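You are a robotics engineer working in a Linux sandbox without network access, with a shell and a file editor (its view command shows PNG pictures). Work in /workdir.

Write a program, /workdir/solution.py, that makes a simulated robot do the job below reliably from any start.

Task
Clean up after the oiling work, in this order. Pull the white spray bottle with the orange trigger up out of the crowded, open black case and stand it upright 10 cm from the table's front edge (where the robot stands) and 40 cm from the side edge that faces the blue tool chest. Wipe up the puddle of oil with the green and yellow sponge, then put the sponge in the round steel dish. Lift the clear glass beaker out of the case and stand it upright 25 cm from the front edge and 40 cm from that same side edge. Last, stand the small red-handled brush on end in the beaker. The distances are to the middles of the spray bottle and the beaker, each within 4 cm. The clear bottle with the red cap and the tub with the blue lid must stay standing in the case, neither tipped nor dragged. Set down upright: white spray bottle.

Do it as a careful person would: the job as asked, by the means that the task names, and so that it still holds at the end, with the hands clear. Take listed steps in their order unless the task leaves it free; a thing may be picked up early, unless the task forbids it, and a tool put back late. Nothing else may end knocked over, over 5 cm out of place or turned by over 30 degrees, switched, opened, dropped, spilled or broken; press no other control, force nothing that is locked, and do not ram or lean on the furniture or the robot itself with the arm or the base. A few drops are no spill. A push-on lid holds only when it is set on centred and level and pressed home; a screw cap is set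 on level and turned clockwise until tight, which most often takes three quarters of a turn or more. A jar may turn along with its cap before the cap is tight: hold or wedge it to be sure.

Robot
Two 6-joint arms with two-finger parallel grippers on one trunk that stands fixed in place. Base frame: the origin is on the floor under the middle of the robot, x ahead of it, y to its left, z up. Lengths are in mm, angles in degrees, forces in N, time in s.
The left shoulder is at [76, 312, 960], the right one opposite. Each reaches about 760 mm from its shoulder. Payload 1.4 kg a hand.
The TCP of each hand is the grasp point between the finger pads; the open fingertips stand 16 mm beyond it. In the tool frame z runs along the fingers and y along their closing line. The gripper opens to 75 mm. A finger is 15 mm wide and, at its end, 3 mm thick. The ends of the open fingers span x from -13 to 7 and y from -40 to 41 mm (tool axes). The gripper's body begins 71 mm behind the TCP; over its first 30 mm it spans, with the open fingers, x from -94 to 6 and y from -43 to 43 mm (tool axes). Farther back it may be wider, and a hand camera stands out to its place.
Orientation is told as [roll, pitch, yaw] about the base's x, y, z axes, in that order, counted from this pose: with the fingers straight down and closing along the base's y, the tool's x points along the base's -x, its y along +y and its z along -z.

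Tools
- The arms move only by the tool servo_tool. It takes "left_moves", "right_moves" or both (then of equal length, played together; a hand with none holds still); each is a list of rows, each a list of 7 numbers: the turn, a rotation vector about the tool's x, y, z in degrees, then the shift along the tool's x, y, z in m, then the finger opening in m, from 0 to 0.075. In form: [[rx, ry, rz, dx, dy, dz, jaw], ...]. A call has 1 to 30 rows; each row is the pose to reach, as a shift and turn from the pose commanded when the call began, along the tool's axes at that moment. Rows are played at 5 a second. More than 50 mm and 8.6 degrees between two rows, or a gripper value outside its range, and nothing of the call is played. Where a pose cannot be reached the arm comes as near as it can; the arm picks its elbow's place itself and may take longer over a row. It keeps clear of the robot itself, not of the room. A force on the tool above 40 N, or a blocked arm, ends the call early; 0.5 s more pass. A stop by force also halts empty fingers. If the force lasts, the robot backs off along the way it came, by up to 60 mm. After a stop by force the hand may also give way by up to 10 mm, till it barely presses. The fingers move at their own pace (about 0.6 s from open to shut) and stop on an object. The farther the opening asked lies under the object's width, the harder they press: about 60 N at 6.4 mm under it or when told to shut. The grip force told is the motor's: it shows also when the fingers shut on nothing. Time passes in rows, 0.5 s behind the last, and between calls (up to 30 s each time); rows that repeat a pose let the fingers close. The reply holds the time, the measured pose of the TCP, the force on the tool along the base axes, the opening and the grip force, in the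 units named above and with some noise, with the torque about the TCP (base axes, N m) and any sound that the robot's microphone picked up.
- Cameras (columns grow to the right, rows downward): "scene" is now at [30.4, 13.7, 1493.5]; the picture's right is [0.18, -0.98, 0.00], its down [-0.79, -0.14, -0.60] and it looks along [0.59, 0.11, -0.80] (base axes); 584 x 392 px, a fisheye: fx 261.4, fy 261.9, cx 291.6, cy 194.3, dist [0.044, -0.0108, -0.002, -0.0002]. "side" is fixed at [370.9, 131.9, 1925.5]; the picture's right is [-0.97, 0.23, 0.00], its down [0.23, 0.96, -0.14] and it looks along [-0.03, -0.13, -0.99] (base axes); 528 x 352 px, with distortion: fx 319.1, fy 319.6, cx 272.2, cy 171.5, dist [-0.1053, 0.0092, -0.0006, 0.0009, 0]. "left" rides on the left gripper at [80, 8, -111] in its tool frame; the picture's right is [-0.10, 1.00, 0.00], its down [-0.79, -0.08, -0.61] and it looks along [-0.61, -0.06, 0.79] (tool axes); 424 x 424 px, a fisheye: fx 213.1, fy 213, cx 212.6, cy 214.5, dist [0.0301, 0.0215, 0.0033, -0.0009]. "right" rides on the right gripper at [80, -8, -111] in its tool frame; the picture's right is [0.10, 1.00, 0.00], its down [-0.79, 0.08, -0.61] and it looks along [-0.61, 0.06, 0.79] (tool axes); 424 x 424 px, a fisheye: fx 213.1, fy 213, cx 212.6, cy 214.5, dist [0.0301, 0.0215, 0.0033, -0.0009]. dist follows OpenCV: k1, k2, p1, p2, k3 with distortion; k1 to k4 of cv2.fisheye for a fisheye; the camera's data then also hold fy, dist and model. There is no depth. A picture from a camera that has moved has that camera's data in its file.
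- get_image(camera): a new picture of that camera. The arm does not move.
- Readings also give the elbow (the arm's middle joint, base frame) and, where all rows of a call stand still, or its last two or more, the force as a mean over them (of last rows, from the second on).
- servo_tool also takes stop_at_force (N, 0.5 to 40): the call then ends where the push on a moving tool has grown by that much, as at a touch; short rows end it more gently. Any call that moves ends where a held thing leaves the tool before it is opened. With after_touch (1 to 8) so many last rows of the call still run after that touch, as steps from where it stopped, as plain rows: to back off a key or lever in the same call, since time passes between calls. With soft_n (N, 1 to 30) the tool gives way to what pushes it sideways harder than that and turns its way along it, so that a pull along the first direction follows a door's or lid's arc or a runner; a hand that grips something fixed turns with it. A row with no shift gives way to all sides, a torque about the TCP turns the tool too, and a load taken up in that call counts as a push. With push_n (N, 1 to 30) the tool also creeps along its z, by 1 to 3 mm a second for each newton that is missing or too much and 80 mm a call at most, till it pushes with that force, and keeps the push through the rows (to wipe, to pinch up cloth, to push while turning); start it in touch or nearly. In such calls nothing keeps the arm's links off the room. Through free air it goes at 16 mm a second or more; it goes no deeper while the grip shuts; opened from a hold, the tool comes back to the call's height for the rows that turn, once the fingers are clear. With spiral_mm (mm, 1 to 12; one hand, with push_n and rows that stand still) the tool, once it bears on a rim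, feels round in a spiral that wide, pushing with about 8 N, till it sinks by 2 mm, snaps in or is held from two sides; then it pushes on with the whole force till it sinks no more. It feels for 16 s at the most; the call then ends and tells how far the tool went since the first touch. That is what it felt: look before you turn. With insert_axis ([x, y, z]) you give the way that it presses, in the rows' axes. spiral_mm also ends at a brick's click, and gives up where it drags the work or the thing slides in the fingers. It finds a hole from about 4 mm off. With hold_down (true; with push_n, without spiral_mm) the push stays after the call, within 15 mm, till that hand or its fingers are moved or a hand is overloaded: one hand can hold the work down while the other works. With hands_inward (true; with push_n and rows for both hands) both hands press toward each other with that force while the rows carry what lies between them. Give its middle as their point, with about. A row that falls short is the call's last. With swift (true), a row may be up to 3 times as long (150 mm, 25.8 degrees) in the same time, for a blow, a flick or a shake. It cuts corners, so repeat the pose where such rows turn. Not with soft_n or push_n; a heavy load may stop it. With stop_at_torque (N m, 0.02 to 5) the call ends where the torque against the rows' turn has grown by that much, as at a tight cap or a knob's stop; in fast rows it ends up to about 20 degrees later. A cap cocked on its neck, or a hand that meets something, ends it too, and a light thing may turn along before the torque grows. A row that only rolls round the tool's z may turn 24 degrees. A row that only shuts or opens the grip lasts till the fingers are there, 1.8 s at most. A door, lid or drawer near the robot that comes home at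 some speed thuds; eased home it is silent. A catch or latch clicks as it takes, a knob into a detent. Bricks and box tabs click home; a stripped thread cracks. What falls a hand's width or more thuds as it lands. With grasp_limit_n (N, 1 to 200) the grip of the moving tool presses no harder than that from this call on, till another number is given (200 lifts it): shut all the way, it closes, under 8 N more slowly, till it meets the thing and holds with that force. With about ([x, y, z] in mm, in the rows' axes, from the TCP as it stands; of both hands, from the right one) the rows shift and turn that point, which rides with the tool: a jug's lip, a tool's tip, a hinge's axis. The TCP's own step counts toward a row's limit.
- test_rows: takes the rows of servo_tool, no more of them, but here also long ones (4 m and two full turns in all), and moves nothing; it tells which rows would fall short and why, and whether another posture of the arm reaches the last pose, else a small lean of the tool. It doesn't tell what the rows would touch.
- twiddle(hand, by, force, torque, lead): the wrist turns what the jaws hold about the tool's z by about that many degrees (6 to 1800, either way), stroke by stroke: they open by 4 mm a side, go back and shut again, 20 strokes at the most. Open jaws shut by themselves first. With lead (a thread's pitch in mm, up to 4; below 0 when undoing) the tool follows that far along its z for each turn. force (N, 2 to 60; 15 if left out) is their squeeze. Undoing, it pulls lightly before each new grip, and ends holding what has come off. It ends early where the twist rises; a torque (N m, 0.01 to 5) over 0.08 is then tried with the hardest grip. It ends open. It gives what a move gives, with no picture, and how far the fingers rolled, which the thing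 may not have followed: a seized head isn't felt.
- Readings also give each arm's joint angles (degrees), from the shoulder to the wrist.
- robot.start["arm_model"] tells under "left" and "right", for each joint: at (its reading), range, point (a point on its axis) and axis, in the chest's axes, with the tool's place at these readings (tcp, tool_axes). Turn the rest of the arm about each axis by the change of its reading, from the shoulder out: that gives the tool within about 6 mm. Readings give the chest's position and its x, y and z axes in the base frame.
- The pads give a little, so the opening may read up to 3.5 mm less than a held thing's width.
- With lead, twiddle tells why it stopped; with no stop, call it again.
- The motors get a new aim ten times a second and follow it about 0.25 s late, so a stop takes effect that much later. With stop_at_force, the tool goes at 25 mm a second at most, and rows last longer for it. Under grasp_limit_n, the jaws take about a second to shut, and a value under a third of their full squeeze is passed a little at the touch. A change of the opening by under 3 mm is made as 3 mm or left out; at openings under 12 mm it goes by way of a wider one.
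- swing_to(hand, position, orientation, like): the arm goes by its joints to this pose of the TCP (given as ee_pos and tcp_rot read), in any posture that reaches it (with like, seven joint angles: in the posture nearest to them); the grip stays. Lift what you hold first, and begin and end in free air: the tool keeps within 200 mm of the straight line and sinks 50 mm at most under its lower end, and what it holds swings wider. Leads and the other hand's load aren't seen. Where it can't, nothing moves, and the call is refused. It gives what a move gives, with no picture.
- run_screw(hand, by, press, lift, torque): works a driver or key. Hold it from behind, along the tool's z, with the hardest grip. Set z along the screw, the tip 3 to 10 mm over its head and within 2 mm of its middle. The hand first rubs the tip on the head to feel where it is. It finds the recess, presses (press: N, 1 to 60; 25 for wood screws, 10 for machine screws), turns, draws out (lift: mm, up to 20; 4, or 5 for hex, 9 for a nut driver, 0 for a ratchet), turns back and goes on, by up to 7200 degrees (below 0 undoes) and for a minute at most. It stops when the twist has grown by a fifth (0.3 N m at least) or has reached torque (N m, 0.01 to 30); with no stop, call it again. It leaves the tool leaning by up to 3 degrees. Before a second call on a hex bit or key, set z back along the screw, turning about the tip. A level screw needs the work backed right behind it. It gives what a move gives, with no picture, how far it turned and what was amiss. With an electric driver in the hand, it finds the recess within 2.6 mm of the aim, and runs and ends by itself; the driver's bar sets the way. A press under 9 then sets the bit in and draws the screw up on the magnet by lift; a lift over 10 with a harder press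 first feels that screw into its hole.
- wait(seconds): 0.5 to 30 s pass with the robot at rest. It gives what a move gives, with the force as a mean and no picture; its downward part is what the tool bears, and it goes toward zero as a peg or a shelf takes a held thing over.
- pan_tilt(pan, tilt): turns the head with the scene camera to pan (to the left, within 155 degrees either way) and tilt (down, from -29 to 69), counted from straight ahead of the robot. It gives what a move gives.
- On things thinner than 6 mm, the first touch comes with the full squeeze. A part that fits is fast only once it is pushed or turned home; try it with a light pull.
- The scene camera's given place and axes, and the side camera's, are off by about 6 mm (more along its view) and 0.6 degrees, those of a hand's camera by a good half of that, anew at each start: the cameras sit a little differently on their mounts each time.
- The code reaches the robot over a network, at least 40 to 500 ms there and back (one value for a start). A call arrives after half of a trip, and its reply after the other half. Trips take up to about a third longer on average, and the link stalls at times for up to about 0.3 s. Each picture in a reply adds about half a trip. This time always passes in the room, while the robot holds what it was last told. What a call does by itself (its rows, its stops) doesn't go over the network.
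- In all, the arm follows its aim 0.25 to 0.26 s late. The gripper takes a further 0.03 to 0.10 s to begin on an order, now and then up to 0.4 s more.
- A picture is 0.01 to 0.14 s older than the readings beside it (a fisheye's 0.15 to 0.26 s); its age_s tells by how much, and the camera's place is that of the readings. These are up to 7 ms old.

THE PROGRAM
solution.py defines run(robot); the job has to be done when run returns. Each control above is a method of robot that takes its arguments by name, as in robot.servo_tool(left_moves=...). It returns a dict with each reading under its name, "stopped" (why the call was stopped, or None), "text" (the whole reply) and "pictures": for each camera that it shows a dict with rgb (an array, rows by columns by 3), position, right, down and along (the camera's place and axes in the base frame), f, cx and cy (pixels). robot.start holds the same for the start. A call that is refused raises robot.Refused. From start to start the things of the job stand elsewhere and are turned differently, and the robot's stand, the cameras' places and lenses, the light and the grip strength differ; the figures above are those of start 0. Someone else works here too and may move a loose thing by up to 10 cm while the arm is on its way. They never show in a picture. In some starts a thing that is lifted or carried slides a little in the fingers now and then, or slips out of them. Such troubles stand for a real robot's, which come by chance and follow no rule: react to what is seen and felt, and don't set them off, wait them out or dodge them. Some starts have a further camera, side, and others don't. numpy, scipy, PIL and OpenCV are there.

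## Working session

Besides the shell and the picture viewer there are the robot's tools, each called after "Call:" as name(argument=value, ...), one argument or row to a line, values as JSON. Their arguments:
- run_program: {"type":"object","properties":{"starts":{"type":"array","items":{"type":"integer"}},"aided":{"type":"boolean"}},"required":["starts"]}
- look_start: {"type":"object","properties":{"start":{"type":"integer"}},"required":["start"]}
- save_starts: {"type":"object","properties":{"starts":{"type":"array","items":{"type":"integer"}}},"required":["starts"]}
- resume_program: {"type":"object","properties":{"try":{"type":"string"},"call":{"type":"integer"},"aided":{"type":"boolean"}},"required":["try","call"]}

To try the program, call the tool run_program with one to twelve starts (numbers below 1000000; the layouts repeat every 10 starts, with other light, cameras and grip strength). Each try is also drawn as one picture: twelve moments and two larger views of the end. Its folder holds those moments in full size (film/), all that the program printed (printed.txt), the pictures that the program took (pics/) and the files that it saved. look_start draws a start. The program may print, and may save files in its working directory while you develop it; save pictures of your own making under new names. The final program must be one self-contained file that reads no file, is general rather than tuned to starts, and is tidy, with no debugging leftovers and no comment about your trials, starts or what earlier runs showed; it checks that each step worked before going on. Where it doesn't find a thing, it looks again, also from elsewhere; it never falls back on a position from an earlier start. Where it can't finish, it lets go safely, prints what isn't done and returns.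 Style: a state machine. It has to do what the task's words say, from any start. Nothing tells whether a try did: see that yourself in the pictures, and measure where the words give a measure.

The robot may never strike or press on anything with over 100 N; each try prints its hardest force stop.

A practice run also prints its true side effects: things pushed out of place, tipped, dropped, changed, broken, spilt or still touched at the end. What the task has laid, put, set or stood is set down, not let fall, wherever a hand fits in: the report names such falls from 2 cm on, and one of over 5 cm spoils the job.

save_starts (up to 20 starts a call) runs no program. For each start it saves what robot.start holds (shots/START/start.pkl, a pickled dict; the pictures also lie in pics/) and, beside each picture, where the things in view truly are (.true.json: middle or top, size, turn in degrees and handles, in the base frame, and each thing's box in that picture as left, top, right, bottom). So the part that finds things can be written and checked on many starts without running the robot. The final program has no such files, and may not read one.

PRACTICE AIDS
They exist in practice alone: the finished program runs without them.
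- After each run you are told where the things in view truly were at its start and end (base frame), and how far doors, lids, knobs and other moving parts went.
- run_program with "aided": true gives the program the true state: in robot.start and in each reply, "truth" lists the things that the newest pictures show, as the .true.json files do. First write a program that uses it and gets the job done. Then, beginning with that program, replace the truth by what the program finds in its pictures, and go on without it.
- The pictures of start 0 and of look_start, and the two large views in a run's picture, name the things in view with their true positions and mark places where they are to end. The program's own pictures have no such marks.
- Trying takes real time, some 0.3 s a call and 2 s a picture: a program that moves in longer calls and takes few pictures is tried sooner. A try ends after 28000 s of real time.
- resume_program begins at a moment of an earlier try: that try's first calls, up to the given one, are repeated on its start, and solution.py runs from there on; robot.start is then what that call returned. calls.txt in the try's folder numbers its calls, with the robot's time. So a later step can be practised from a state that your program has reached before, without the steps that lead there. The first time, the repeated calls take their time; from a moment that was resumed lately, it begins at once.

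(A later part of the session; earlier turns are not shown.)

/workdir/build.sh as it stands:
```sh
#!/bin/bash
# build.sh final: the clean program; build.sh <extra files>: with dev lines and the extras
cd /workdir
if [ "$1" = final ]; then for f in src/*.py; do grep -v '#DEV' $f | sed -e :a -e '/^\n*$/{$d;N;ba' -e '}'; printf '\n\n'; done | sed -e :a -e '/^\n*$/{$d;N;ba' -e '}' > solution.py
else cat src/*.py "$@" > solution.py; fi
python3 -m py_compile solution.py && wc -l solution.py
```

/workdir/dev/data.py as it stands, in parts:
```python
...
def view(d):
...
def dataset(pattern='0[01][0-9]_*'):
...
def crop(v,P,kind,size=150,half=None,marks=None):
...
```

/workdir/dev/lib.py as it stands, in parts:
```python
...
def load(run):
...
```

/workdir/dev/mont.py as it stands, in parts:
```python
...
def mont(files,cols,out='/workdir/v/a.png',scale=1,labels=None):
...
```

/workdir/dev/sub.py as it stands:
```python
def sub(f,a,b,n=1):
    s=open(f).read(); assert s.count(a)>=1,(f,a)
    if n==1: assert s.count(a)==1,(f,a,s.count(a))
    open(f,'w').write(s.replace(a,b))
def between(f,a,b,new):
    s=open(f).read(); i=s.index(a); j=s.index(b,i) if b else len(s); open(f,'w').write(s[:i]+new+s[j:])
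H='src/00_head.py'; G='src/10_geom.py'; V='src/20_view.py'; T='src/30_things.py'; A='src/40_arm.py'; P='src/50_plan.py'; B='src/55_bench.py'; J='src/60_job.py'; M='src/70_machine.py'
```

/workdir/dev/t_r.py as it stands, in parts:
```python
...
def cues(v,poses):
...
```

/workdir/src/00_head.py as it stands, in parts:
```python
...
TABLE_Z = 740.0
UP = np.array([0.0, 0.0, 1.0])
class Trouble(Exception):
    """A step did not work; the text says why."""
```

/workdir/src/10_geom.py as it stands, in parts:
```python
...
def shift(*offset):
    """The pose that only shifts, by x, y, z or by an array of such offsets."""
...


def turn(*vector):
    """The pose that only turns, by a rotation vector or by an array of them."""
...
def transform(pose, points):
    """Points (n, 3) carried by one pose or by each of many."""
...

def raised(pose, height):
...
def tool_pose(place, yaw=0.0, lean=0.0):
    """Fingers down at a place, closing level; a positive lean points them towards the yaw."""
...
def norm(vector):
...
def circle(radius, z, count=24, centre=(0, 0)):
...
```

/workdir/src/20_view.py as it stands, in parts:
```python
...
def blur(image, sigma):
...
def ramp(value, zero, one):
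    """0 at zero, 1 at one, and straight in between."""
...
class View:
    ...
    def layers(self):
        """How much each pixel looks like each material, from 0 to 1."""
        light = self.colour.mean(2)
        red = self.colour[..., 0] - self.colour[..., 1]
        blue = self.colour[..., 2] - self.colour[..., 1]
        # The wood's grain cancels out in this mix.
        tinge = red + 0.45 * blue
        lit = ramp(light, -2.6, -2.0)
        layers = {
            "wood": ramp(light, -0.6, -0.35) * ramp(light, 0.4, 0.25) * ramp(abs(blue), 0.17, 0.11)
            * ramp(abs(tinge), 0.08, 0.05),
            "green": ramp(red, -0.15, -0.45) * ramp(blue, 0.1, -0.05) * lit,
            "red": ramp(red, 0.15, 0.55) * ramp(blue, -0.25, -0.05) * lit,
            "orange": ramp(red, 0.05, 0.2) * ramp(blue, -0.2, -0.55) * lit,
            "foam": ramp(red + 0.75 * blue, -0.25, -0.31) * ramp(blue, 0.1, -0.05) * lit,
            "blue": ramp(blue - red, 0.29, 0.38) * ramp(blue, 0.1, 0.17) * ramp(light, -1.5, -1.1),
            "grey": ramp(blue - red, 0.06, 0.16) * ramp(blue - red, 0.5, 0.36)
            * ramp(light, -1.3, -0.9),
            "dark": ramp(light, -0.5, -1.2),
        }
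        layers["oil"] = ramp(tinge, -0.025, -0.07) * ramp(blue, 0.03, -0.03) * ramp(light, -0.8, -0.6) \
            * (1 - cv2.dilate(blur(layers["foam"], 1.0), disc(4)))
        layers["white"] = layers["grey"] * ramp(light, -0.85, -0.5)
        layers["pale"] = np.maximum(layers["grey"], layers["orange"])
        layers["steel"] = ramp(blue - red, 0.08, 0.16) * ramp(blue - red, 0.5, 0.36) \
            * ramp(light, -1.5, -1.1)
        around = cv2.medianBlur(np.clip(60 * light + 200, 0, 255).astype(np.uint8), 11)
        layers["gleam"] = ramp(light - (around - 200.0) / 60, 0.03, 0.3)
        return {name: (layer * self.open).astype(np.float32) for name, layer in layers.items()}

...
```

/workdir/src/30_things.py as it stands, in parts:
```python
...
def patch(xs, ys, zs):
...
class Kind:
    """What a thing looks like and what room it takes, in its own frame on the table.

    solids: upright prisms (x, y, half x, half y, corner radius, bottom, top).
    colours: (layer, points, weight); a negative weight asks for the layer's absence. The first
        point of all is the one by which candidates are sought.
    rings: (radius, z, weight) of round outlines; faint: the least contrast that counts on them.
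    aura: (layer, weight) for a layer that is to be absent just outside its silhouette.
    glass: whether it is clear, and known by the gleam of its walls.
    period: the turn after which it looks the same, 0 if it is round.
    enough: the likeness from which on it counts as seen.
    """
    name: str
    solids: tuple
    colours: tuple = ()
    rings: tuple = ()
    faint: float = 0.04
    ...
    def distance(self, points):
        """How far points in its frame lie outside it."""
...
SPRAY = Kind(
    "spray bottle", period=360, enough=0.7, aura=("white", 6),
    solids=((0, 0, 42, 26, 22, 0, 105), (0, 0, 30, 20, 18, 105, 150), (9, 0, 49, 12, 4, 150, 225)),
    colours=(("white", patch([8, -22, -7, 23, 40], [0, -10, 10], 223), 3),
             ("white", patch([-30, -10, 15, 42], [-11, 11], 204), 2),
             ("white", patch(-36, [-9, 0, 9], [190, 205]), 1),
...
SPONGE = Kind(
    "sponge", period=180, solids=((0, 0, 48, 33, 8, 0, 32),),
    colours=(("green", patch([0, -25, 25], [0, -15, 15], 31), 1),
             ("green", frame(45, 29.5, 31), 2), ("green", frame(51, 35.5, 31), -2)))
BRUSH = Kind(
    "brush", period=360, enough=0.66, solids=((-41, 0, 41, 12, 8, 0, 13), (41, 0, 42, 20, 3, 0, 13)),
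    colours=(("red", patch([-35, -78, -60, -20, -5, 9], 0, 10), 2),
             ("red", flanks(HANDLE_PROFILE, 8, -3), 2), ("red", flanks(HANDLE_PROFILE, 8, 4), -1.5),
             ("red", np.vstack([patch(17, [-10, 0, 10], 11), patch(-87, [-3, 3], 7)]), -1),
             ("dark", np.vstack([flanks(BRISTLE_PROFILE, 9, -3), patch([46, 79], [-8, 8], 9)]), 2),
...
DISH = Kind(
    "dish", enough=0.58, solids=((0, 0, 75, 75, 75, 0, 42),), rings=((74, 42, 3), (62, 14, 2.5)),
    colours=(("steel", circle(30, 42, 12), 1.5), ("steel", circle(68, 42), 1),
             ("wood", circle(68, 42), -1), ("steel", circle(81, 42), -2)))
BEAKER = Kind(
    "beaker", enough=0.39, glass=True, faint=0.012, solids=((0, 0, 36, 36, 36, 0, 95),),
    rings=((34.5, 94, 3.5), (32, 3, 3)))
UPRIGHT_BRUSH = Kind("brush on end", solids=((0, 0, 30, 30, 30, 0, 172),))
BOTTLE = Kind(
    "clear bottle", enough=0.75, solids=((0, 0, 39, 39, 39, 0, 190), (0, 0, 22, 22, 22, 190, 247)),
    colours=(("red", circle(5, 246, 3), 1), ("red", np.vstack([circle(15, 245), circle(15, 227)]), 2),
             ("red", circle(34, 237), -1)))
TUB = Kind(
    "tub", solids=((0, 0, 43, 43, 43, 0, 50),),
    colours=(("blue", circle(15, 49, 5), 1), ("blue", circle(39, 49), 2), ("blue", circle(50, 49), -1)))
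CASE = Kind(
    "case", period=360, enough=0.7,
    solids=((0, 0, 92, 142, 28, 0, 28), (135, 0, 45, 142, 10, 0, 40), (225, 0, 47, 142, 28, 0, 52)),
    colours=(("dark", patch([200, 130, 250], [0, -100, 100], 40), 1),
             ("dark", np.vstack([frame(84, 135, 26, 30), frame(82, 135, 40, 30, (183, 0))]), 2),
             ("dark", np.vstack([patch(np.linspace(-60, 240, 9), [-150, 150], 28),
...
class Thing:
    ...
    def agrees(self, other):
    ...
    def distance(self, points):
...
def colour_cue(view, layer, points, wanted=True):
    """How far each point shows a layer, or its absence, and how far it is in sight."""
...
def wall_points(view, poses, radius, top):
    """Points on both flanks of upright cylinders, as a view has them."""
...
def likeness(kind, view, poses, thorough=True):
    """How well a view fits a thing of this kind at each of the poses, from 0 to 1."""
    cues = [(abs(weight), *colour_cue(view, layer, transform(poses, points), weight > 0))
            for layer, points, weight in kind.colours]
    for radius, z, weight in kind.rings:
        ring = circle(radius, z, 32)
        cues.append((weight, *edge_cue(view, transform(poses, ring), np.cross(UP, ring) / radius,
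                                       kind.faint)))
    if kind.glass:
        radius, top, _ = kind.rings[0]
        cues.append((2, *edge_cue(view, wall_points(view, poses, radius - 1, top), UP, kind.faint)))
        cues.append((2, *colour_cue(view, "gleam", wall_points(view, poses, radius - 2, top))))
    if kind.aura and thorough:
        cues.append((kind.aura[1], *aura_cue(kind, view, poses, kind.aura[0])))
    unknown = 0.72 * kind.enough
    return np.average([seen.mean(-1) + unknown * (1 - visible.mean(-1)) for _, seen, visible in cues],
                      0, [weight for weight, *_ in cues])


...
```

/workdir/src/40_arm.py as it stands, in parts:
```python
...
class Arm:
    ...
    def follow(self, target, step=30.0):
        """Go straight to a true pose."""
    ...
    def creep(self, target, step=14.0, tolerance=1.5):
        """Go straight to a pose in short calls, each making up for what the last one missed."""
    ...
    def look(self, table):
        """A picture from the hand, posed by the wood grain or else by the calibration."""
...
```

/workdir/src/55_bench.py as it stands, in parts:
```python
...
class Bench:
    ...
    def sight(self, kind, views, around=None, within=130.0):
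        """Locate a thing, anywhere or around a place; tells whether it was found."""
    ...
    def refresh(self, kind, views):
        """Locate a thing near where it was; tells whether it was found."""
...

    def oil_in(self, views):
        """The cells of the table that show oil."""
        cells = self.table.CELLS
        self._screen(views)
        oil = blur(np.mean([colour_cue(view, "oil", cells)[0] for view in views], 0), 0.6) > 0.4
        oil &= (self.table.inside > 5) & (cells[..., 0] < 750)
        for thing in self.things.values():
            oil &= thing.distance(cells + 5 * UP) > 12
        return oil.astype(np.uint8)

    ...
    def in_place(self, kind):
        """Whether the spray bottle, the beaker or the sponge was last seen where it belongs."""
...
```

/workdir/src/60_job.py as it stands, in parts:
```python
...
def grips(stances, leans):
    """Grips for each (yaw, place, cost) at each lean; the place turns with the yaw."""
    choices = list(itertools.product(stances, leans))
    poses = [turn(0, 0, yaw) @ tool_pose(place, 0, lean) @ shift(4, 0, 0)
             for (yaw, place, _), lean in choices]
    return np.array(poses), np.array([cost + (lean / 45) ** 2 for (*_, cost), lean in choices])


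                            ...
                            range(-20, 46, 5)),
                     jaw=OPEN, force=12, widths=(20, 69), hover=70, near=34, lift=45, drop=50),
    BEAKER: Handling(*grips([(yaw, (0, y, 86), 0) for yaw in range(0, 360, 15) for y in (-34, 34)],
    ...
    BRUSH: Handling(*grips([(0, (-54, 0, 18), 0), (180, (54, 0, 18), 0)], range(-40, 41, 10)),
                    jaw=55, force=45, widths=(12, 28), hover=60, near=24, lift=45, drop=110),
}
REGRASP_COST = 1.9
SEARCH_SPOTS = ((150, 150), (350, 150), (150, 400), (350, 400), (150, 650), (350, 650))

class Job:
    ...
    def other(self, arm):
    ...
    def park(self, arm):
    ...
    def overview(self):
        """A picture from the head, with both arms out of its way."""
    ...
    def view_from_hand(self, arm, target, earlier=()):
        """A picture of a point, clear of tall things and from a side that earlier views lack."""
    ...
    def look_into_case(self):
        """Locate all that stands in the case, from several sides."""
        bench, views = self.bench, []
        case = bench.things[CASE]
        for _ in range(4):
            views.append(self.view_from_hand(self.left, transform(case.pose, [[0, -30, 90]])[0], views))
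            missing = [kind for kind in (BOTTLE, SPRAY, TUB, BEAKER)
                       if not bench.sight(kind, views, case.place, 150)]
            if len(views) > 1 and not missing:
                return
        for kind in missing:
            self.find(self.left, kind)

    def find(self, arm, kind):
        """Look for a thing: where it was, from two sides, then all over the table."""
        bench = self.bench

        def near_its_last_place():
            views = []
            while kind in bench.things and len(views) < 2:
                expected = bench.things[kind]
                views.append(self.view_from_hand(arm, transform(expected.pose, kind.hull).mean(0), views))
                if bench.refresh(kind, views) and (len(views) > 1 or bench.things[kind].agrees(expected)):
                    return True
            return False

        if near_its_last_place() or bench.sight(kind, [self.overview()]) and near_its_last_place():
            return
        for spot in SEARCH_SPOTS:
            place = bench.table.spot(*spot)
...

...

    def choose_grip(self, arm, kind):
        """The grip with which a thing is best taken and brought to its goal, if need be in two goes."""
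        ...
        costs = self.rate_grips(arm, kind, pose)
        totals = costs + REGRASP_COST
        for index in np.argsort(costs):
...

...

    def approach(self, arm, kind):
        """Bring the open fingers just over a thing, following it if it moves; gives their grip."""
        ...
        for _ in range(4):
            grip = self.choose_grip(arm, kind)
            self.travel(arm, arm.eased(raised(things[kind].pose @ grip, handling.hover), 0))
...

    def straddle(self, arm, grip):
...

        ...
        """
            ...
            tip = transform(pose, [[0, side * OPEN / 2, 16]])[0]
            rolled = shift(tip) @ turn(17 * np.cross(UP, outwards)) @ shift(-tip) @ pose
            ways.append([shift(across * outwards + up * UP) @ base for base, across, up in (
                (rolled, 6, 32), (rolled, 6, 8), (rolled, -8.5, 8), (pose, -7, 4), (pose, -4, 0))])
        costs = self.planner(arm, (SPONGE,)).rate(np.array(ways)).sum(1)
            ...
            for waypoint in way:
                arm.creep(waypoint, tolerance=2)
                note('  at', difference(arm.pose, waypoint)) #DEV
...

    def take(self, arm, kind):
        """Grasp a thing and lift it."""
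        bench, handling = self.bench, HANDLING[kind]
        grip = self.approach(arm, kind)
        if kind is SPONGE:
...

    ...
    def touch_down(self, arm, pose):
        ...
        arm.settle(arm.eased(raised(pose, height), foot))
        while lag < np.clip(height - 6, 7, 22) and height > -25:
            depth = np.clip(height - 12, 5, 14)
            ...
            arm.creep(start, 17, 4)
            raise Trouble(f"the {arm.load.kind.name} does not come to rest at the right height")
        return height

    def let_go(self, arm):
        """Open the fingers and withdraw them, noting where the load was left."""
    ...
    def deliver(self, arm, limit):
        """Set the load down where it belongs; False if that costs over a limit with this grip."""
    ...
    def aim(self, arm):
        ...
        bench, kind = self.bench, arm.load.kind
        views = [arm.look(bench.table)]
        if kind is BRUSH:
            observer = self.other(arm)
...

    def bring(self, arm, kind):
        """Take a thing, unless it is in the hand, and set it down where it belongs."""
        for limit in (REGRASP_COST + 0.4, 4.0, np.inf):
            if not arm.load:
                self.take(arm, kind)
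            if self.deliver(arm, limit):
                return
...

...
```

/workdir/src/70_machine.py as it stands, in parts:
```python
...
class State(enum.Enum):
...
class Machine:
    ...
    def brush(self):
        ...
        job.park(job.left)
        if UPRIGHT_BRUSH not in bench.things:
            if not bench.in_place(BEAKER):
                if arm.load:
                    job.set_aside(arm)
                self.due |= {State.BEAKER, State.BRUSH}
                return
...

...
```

View /workdir/v/a.png

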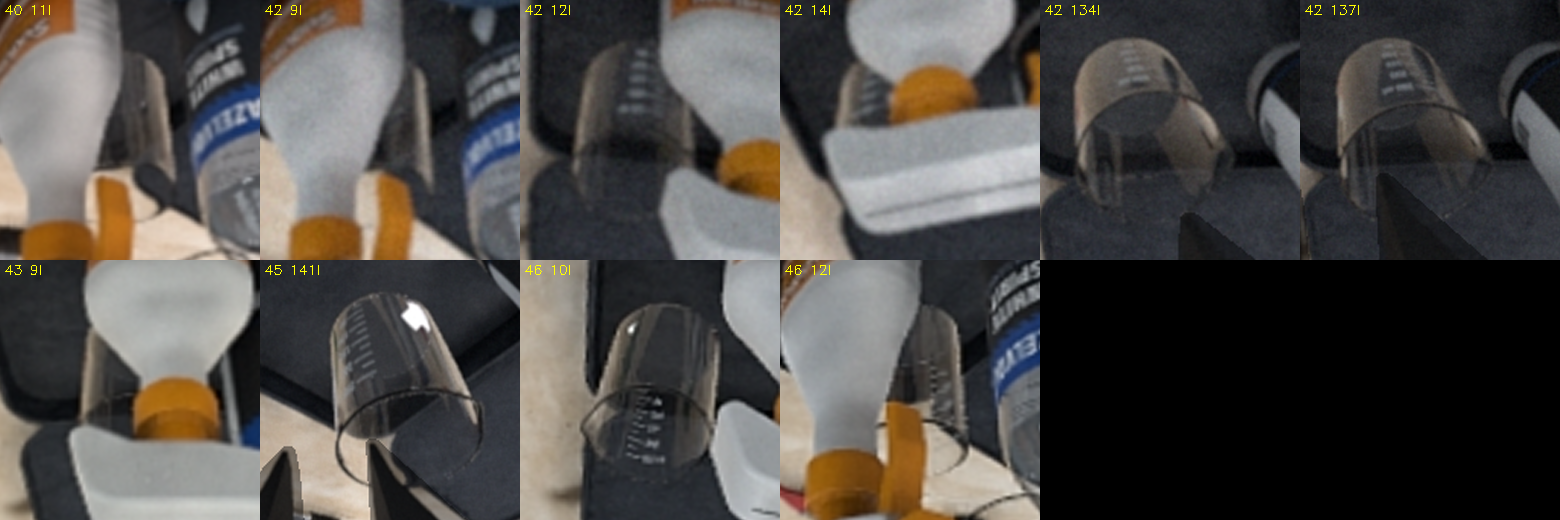

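```bash
cd /workdir; export OMP_NUM_THREADS=1 OPENBLAS_NUM_THREADS=1; PYTHONPATH=dev python3 - <<'E'
from sub import *
sub(V,'''        around = cv2.medianBlur(np.clip(60 * light + 200, 0, 255).astype(np.uint8), 11)
        layers["gleam"] = ramp(light - (around - 200.0) / 60, 0.03, 0.3)
''','''        levels = np.clip(60 * light + 200, 0, 255).astype(np.uint8)
        near, far = ((cv2.medianBlur(levels, width) - 200.0) / 60 for width in (11, 91))
        layers["gleam"] = ramp(light - near, 0.03, 0.3)
        layers["thread"] = ramp(near - light, 0.03, 0.2)
        shade = far - blur(light, 1.5)
        layers["shade"] = ramp(shade, 0.03, 0.12) * ramp(shade, 0.6, 0.4)
''')
sub(T,'''        cues.append((2, *colour_cue(view, "gleam", wall_points(view, poses, radius - 2, top))))
''','''        cues.append((2, *colour_cue(view, "gleam", wall_points(view, poses, radius - 2, top))))
        if poses[0, 2, 3] == TABLE_Z:
            base = np.vstack([circle(0.75 * radius, 2, 12), circle(0.35 * radius, 2, 6)])
            cues.append((3, *colour_cue(view, "thread", transform(poses, circle(radius, top, 32)))))
            cues.append((3, *colour_cue(view, "shade", transform(poses, base))))
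''')
sub(T,'''    glass: whether it is clear, and known by the gleam of its walls.''','''    glass: whether it is clear: its walls gleam, and over wood its rim and base look dark.''')
sub(B,'''    def oil_in(self, views):''','''    def gap_in_case(self):
        """The middle of the room that the opaque things leave in the case."""
        points = transform(self.things[CASE].pose, patch(np.arange(-55, 56, 5), np.arange(-105, 106, 5), 45))
        room = np.full(len(points), 50.0)
        for kind in {BOTTLE, SPRAY, TUB} & set(self.things):
            room = np.minimum(room, self.things[kind].distance(points))
        return points[room > room.max() - 10].mean(0)

    def oil_in(self, views):''')
sub(J,'transform(case.pose, [[0, -30, 90]])[0], views','bench.gap_in_case() + 20 * UP, views')
between(J,'    def find(self, arm, kind):','        for spot in SEARCH_SPOTS','''    def find_nearby(self, arm, kind):
        """Look for a thing where it was, and from a second side if it is not just there."""
        bench, views = self.bench, []
        while kind in bench.things and len(views) < 2:
            expected = bench.things[kind]
            views.append(self.view_from_hand(arm, transform(expected.pose, kind.hull).mean(0), views))
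            if bench.refresh(kind, views) and (len(views) > 1 or bench.things[kind].agrees(expected)):
                return True
        return False

    def find(self, arm, kind):
        """Look for a thing: where it was, then from the head, then all over the table."""
        bench = self.bench
        if self.find_nearby(arm, kind) or bench.sight(kind, [self.overview()]) and self.find_nearby(arm, kind):
            return
''')
sub(J,'and near_its_last_place():','and self.find_nearby(arm, kind):')
between(J,'''        views = [arm.look(bench.table)]
        if kind is BRUSH:''','''    def bring(self''','''        view = arm.look(bench.table)
        if kind is SPONGE and not bench.refresh(DISH, [view]):
            raise Trouble("the dish is not where it was")
        if kind is BRUSH:
            found = self.find_nearby(self.other(arm), BEAKER)
            self.park(self.other(arm))
            if not (found and bench.in_place(BEAKER)):
                raise Trouble("the beaker is not at its place")

''')
sub(J,'''        for limit in (REGRASP_COST + 0.4, 4.0, np.inf):
            if not arm.load:
                self.take(arm, kind)
            if self.deliver(arm, limit):''','''        for regrasp in REGRASP_COSTS:
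            if not arm.load:
                self.take(arm, kind, regrasp)
            if self.deliver(arm, regrasp + 0.4):''')
sub(J,'REGRASP_COST = 1.9\n','''# How much awkwardness it is worth to set a thing aside and take it anew, for each time in turn.
REGRASP_COSTS = (1.9, 4.0, 12.0)
''')
sub(J,'def choose_grip(self, arm, kind):','def choose_grip(self, arm, kind, regrasp):')
sub(J,'totals = costs + REGRASP_COST','totals = costs + regrasp')
sub(J,'def approach(self, arm, kind):','def approach(self, arm, kind, regrasp):')
sub(J,'grip = self.choose_grip(arm, kind)','grip = self.choose_grip(arm, kind, regrasp)')
sub(J,'def take(self, arm, kind):','def take(self, arm, kind, regrasp=REGRASP_COSTS[0]):')
sub(J,'self.approach(arm, kind)','self.approach(arm, kind, regrasp)')
sub(J,'''    poses = [turn(0, 0, yaw) @ tool_pose(place, 0, lean) @ shift(4, 0, 0)
             for (yaw, place, _), lean in choices]''','''    # A leaning fingertip reaches lower with its corner.
    poses = [turn(0, 0, yaw) @ tool_pose(place + abs(lean) / 13 * UP, 0, lean) @ shift(4, 0, 0)
             for (yaw, place, _), lean in choices]''')
sub(J,'lift=45, drop=50)','lift=45, drop=68)')
sub(J,'lift=45, drop=110)','lift=45, drop=140)')
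sub(J,'turn(17 * np.cross','turn(21 * np.cross')
sub(J,'(rolled, 6, 32), (rolled, 6, 8), (rolled, -8.5, 8), (pose, -7, 4)','(rolled, 6, 32), (rolled, 6, 10), (rolled, -8.5, 10), (pose, -7, 5)')
sub(J,'''                arm.creep(waypoint, tolerance=2)''','''                arm.creep(waypoint, 11, 2)''')
sub(J,'while lag < np.clip(height - 6, 7, 22) and height > -25:','while lag < np.clip(height + 5, 7, 22) and height > -25:')
sub(J,'''            raise Trouble(f"the {arm.load.kind.name} does not come to rest at the right height")
        return height
''','''            raise Trouble(f"the {arm.load.kind.name} does not come to rest at the right height")
        arm.follow(raised(arm.pose, 0.7 * lag))
        return height
''')
sub(M,'''        if UPRIGHT_BRUSH not in bench.things:
            if not bench.in_place(BEAKER):''','''        if UPRIGHT_BRUSH not in bench.things:
            if self.failures[State.BRUSH]:
                job.find(job.left, BEAKER)
                job.park(job.left)
            if not bench.in_place(BEAKER):''')
E
./build.sh dev/wrap.py; cat dev/t_plan.py | head -60; cd dev; cat > t_t.py <<'E'
from lib import *
# brush foot against the beaker's axis, at the hover and at touch-down
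for p in sorted(glob.glob('/workdir/runs/'+sys.argv[1])):
    run=os.path.basename(p); log,notes=load(run); o=[]; T={}; prev=None
    for i,(n,k,r) in enumerate(log):
        for t in r.get('truth') or []: T[t['name']]=t
        b,c=T.get('grease brush'),T.get('measuring beaker')
        if b and c and n=='servo_tool' and b['tilt']>60 and r['right_finger_force']>10 and 'handles' in b:
            a=np.array(b['centre'])-b['handles'][0]; foot=np.array(b['centre'])+82*a/norm(a)
            o.append((foot[2],foot[:2]-c['centre'][:2],b['tilt']))
    rim=[x for x in o if 825<x[0]<850]
    if rim: print(run,'at rim',rim[-1][1],rim[-1][2],'down',o[-1][1],o[-1][2])
E
python3 t_t.py '01[0-3]_*'
```

```text
1897 solution.py
from fake import *
import lib
def nt(*a): print('     ',*a)
lib.__dict__['note']=nt
for s in map(int,sys.argv[1:]):
    job=fake_job(s); L,R=job.arms; print('layout',s)
    for arm,kind in ((L,SPRAY),(R,SPONGE),(L,BEAKER),(R,BRUSH)):
        t0=time.time()
        try:
          for _ in range(3):
            g=job.choose_grip(arm,kind); P=job.things.pop(kind).pose; arm.load=Load(kind,g); arm.jaw=0
            set_joints(job,arm,arm.solve(arm.eased(raised(P@g,45),g[2,3]))[0])
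            goals,c=job.rate_goals(arm,kind,g,arm.joints)
            if c.min()>REGRASP_COST+2:
                r=job.choose_rest(arm); job.things[kind]=Thing(kind,r); arm.load=None; continue
            T=goals[c.argmin()]@g; above=arm.eased(raised(T,HANDLING[kind].drop),T[2,3]-740); q,m=arm.solve(above); print('      goal',c.min().round(2),q.round(),m.round(),'tool z',T[:3,2],'x',T[:3,0])
            job.planner(arm).level_way(above) if kind in SPOTS else job.planner(arm).way_to_posture(q); break
        except Trouble as t: print('TROUBLE',t)
        arm.load=None; arm.jaw=75; set_joints(job,arm,arm.parked)
        if kind is not BRUSH: placed(job,kind)
        print('      %.1fs'%(time.time()-t0))
010_start0 at rim [-7.  -7.4] 89 down [-5.  -2.7] 90
010_start1 at rim [3.4 4.7] 90 down [8.1 4.7] 91
011_start2 at rim [-8.3 11.5] 84 down [-4.6  7.8] 83
012_start4 at rim [-1.  -3.7] 90 down [0. 0.] 90
012_start6 at rim [ 3.7 -1.7] 90 down [6.7 1. ] 90
012_start7 at rim [-2.7 -2.7] 90 down [3. 1.] 90
012_start9 at rim [-4.9 -6.7] 77 down [-1.2 -4.6] 77
013_start40 at rim [-2.3  5.2] 82 down [ 1.4 12.5] 85
013_start41 at rim [-2.  -0.7] 90 down [-3.  1.] 91
013_start42 at rim [-4.  -4.7] 89 down [-1.3 -3.7] 89
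013_start43 at rim [2. 0.] 90 down [ 3.7 -1.7] 90
013_start44 at rim [-0.3 -4.4] 89 down [ 3.4 -0.7] 90
013_start45 at rim [ 0.7 -3.7] 90 down [3.7 0. ] 91
013_start49 at rim [ 4.3 26.5] 81 down [ 4.3 26.5] 81
013_start7 at rim [-3. -2.] 90 down [ 2.7 -1.7] 91
```

```bash
cd /workdir/dev; export OMP_NUM_THREADS=1 OPENBLAS_NUM_THREADS=1; cat > t_u.py <<'E'
from data import *
ims=[];lab=[]
for run in ['013_start40','013_start41','013_start42','013_start44','013_start49','012_start6']:
    D=dataset(run)
    k=[j for j,d in enumerate(D) if d['load']=='brush' and d['raw']['grease brush']['tilt']>60][0]
    for d in D[k:k+3]:
        v=view(d); P=d['states']['measuring beaker'][0]
        im=cv2.resize((v.rgb*(.7+.3*v.open[...,None])).astype(np.uint8)[...,::-1],(260,260),interpolation=cv2.INTER_AREA) if d['cam']=='right' else crop(v,raised(P,60),UPRIGHT_BRUSH,260,half=(130 if d['cam']=='left' else 50))
        ims.append(im); lab.append('%s %d%s'%(run[9:],d['i'],d['cam'][0]))
mont(ims,6,labels=lab)
E
python3 t_u.py
```

```text
(no output)
```

View /workdir/v/a.png

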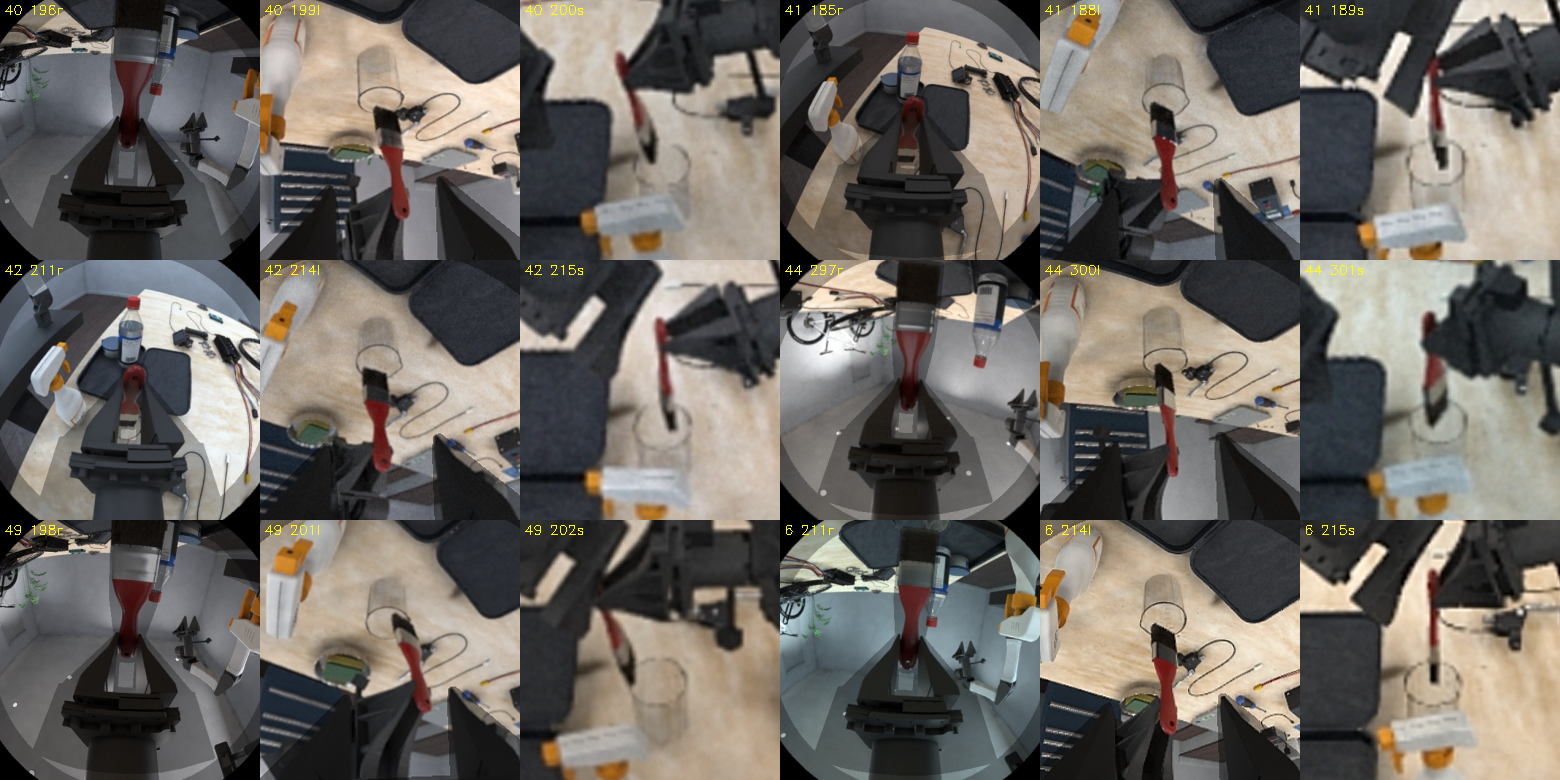

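```bash
cd /workdir && ls && wc -l src/*.py && cat build.sh && ls runs | tail -30
```

```text
__pycache__
build.sh
dev
pics
runs
shots
solution.py
src
start0
v
   24 src/00_head.py
  105 src/10_geom.py
  314 src/20_view.py
  238 src/30_things.py
  323 src/40_arm.py
  100 src/50_plan.py
  150 src/55_bench.py
  424 src/60_job.py
  180 src/70_machine.py
 1858 total
#!/bin/bash
# build.sh final: the clean program; build.sh <extra files>: with dev lines and the extras
cd /workdir
if [ "$1" = final ]; then for f in src/*.py; do grep -v '#DEV' $f | sed -e :a -e '/^\n*$/{$d;N;ba' -e '}'; printf '\n\n'; done | sed -e :a -e '/^\n*$/{$d;N;ba' -e '}' > solution.py
else cat src/*.py "$@" > solution.py; fi
python3 -m py_compile solution.py && wc -l solution.py
006_start8
007_start0
008_start0
009_start3
009_start7
010_start0
010_start1
010_start7
011_start17
011_start2
011_start3
011_start4
011_start5
011_start6
011_start8
011_start9
012_start4
012_start6
012_start7
012_start9
013_start40
013_start41
013_start42
013_start43
013_start44
013_start45
013_start46
013_start48
013_start49
013_start7
```

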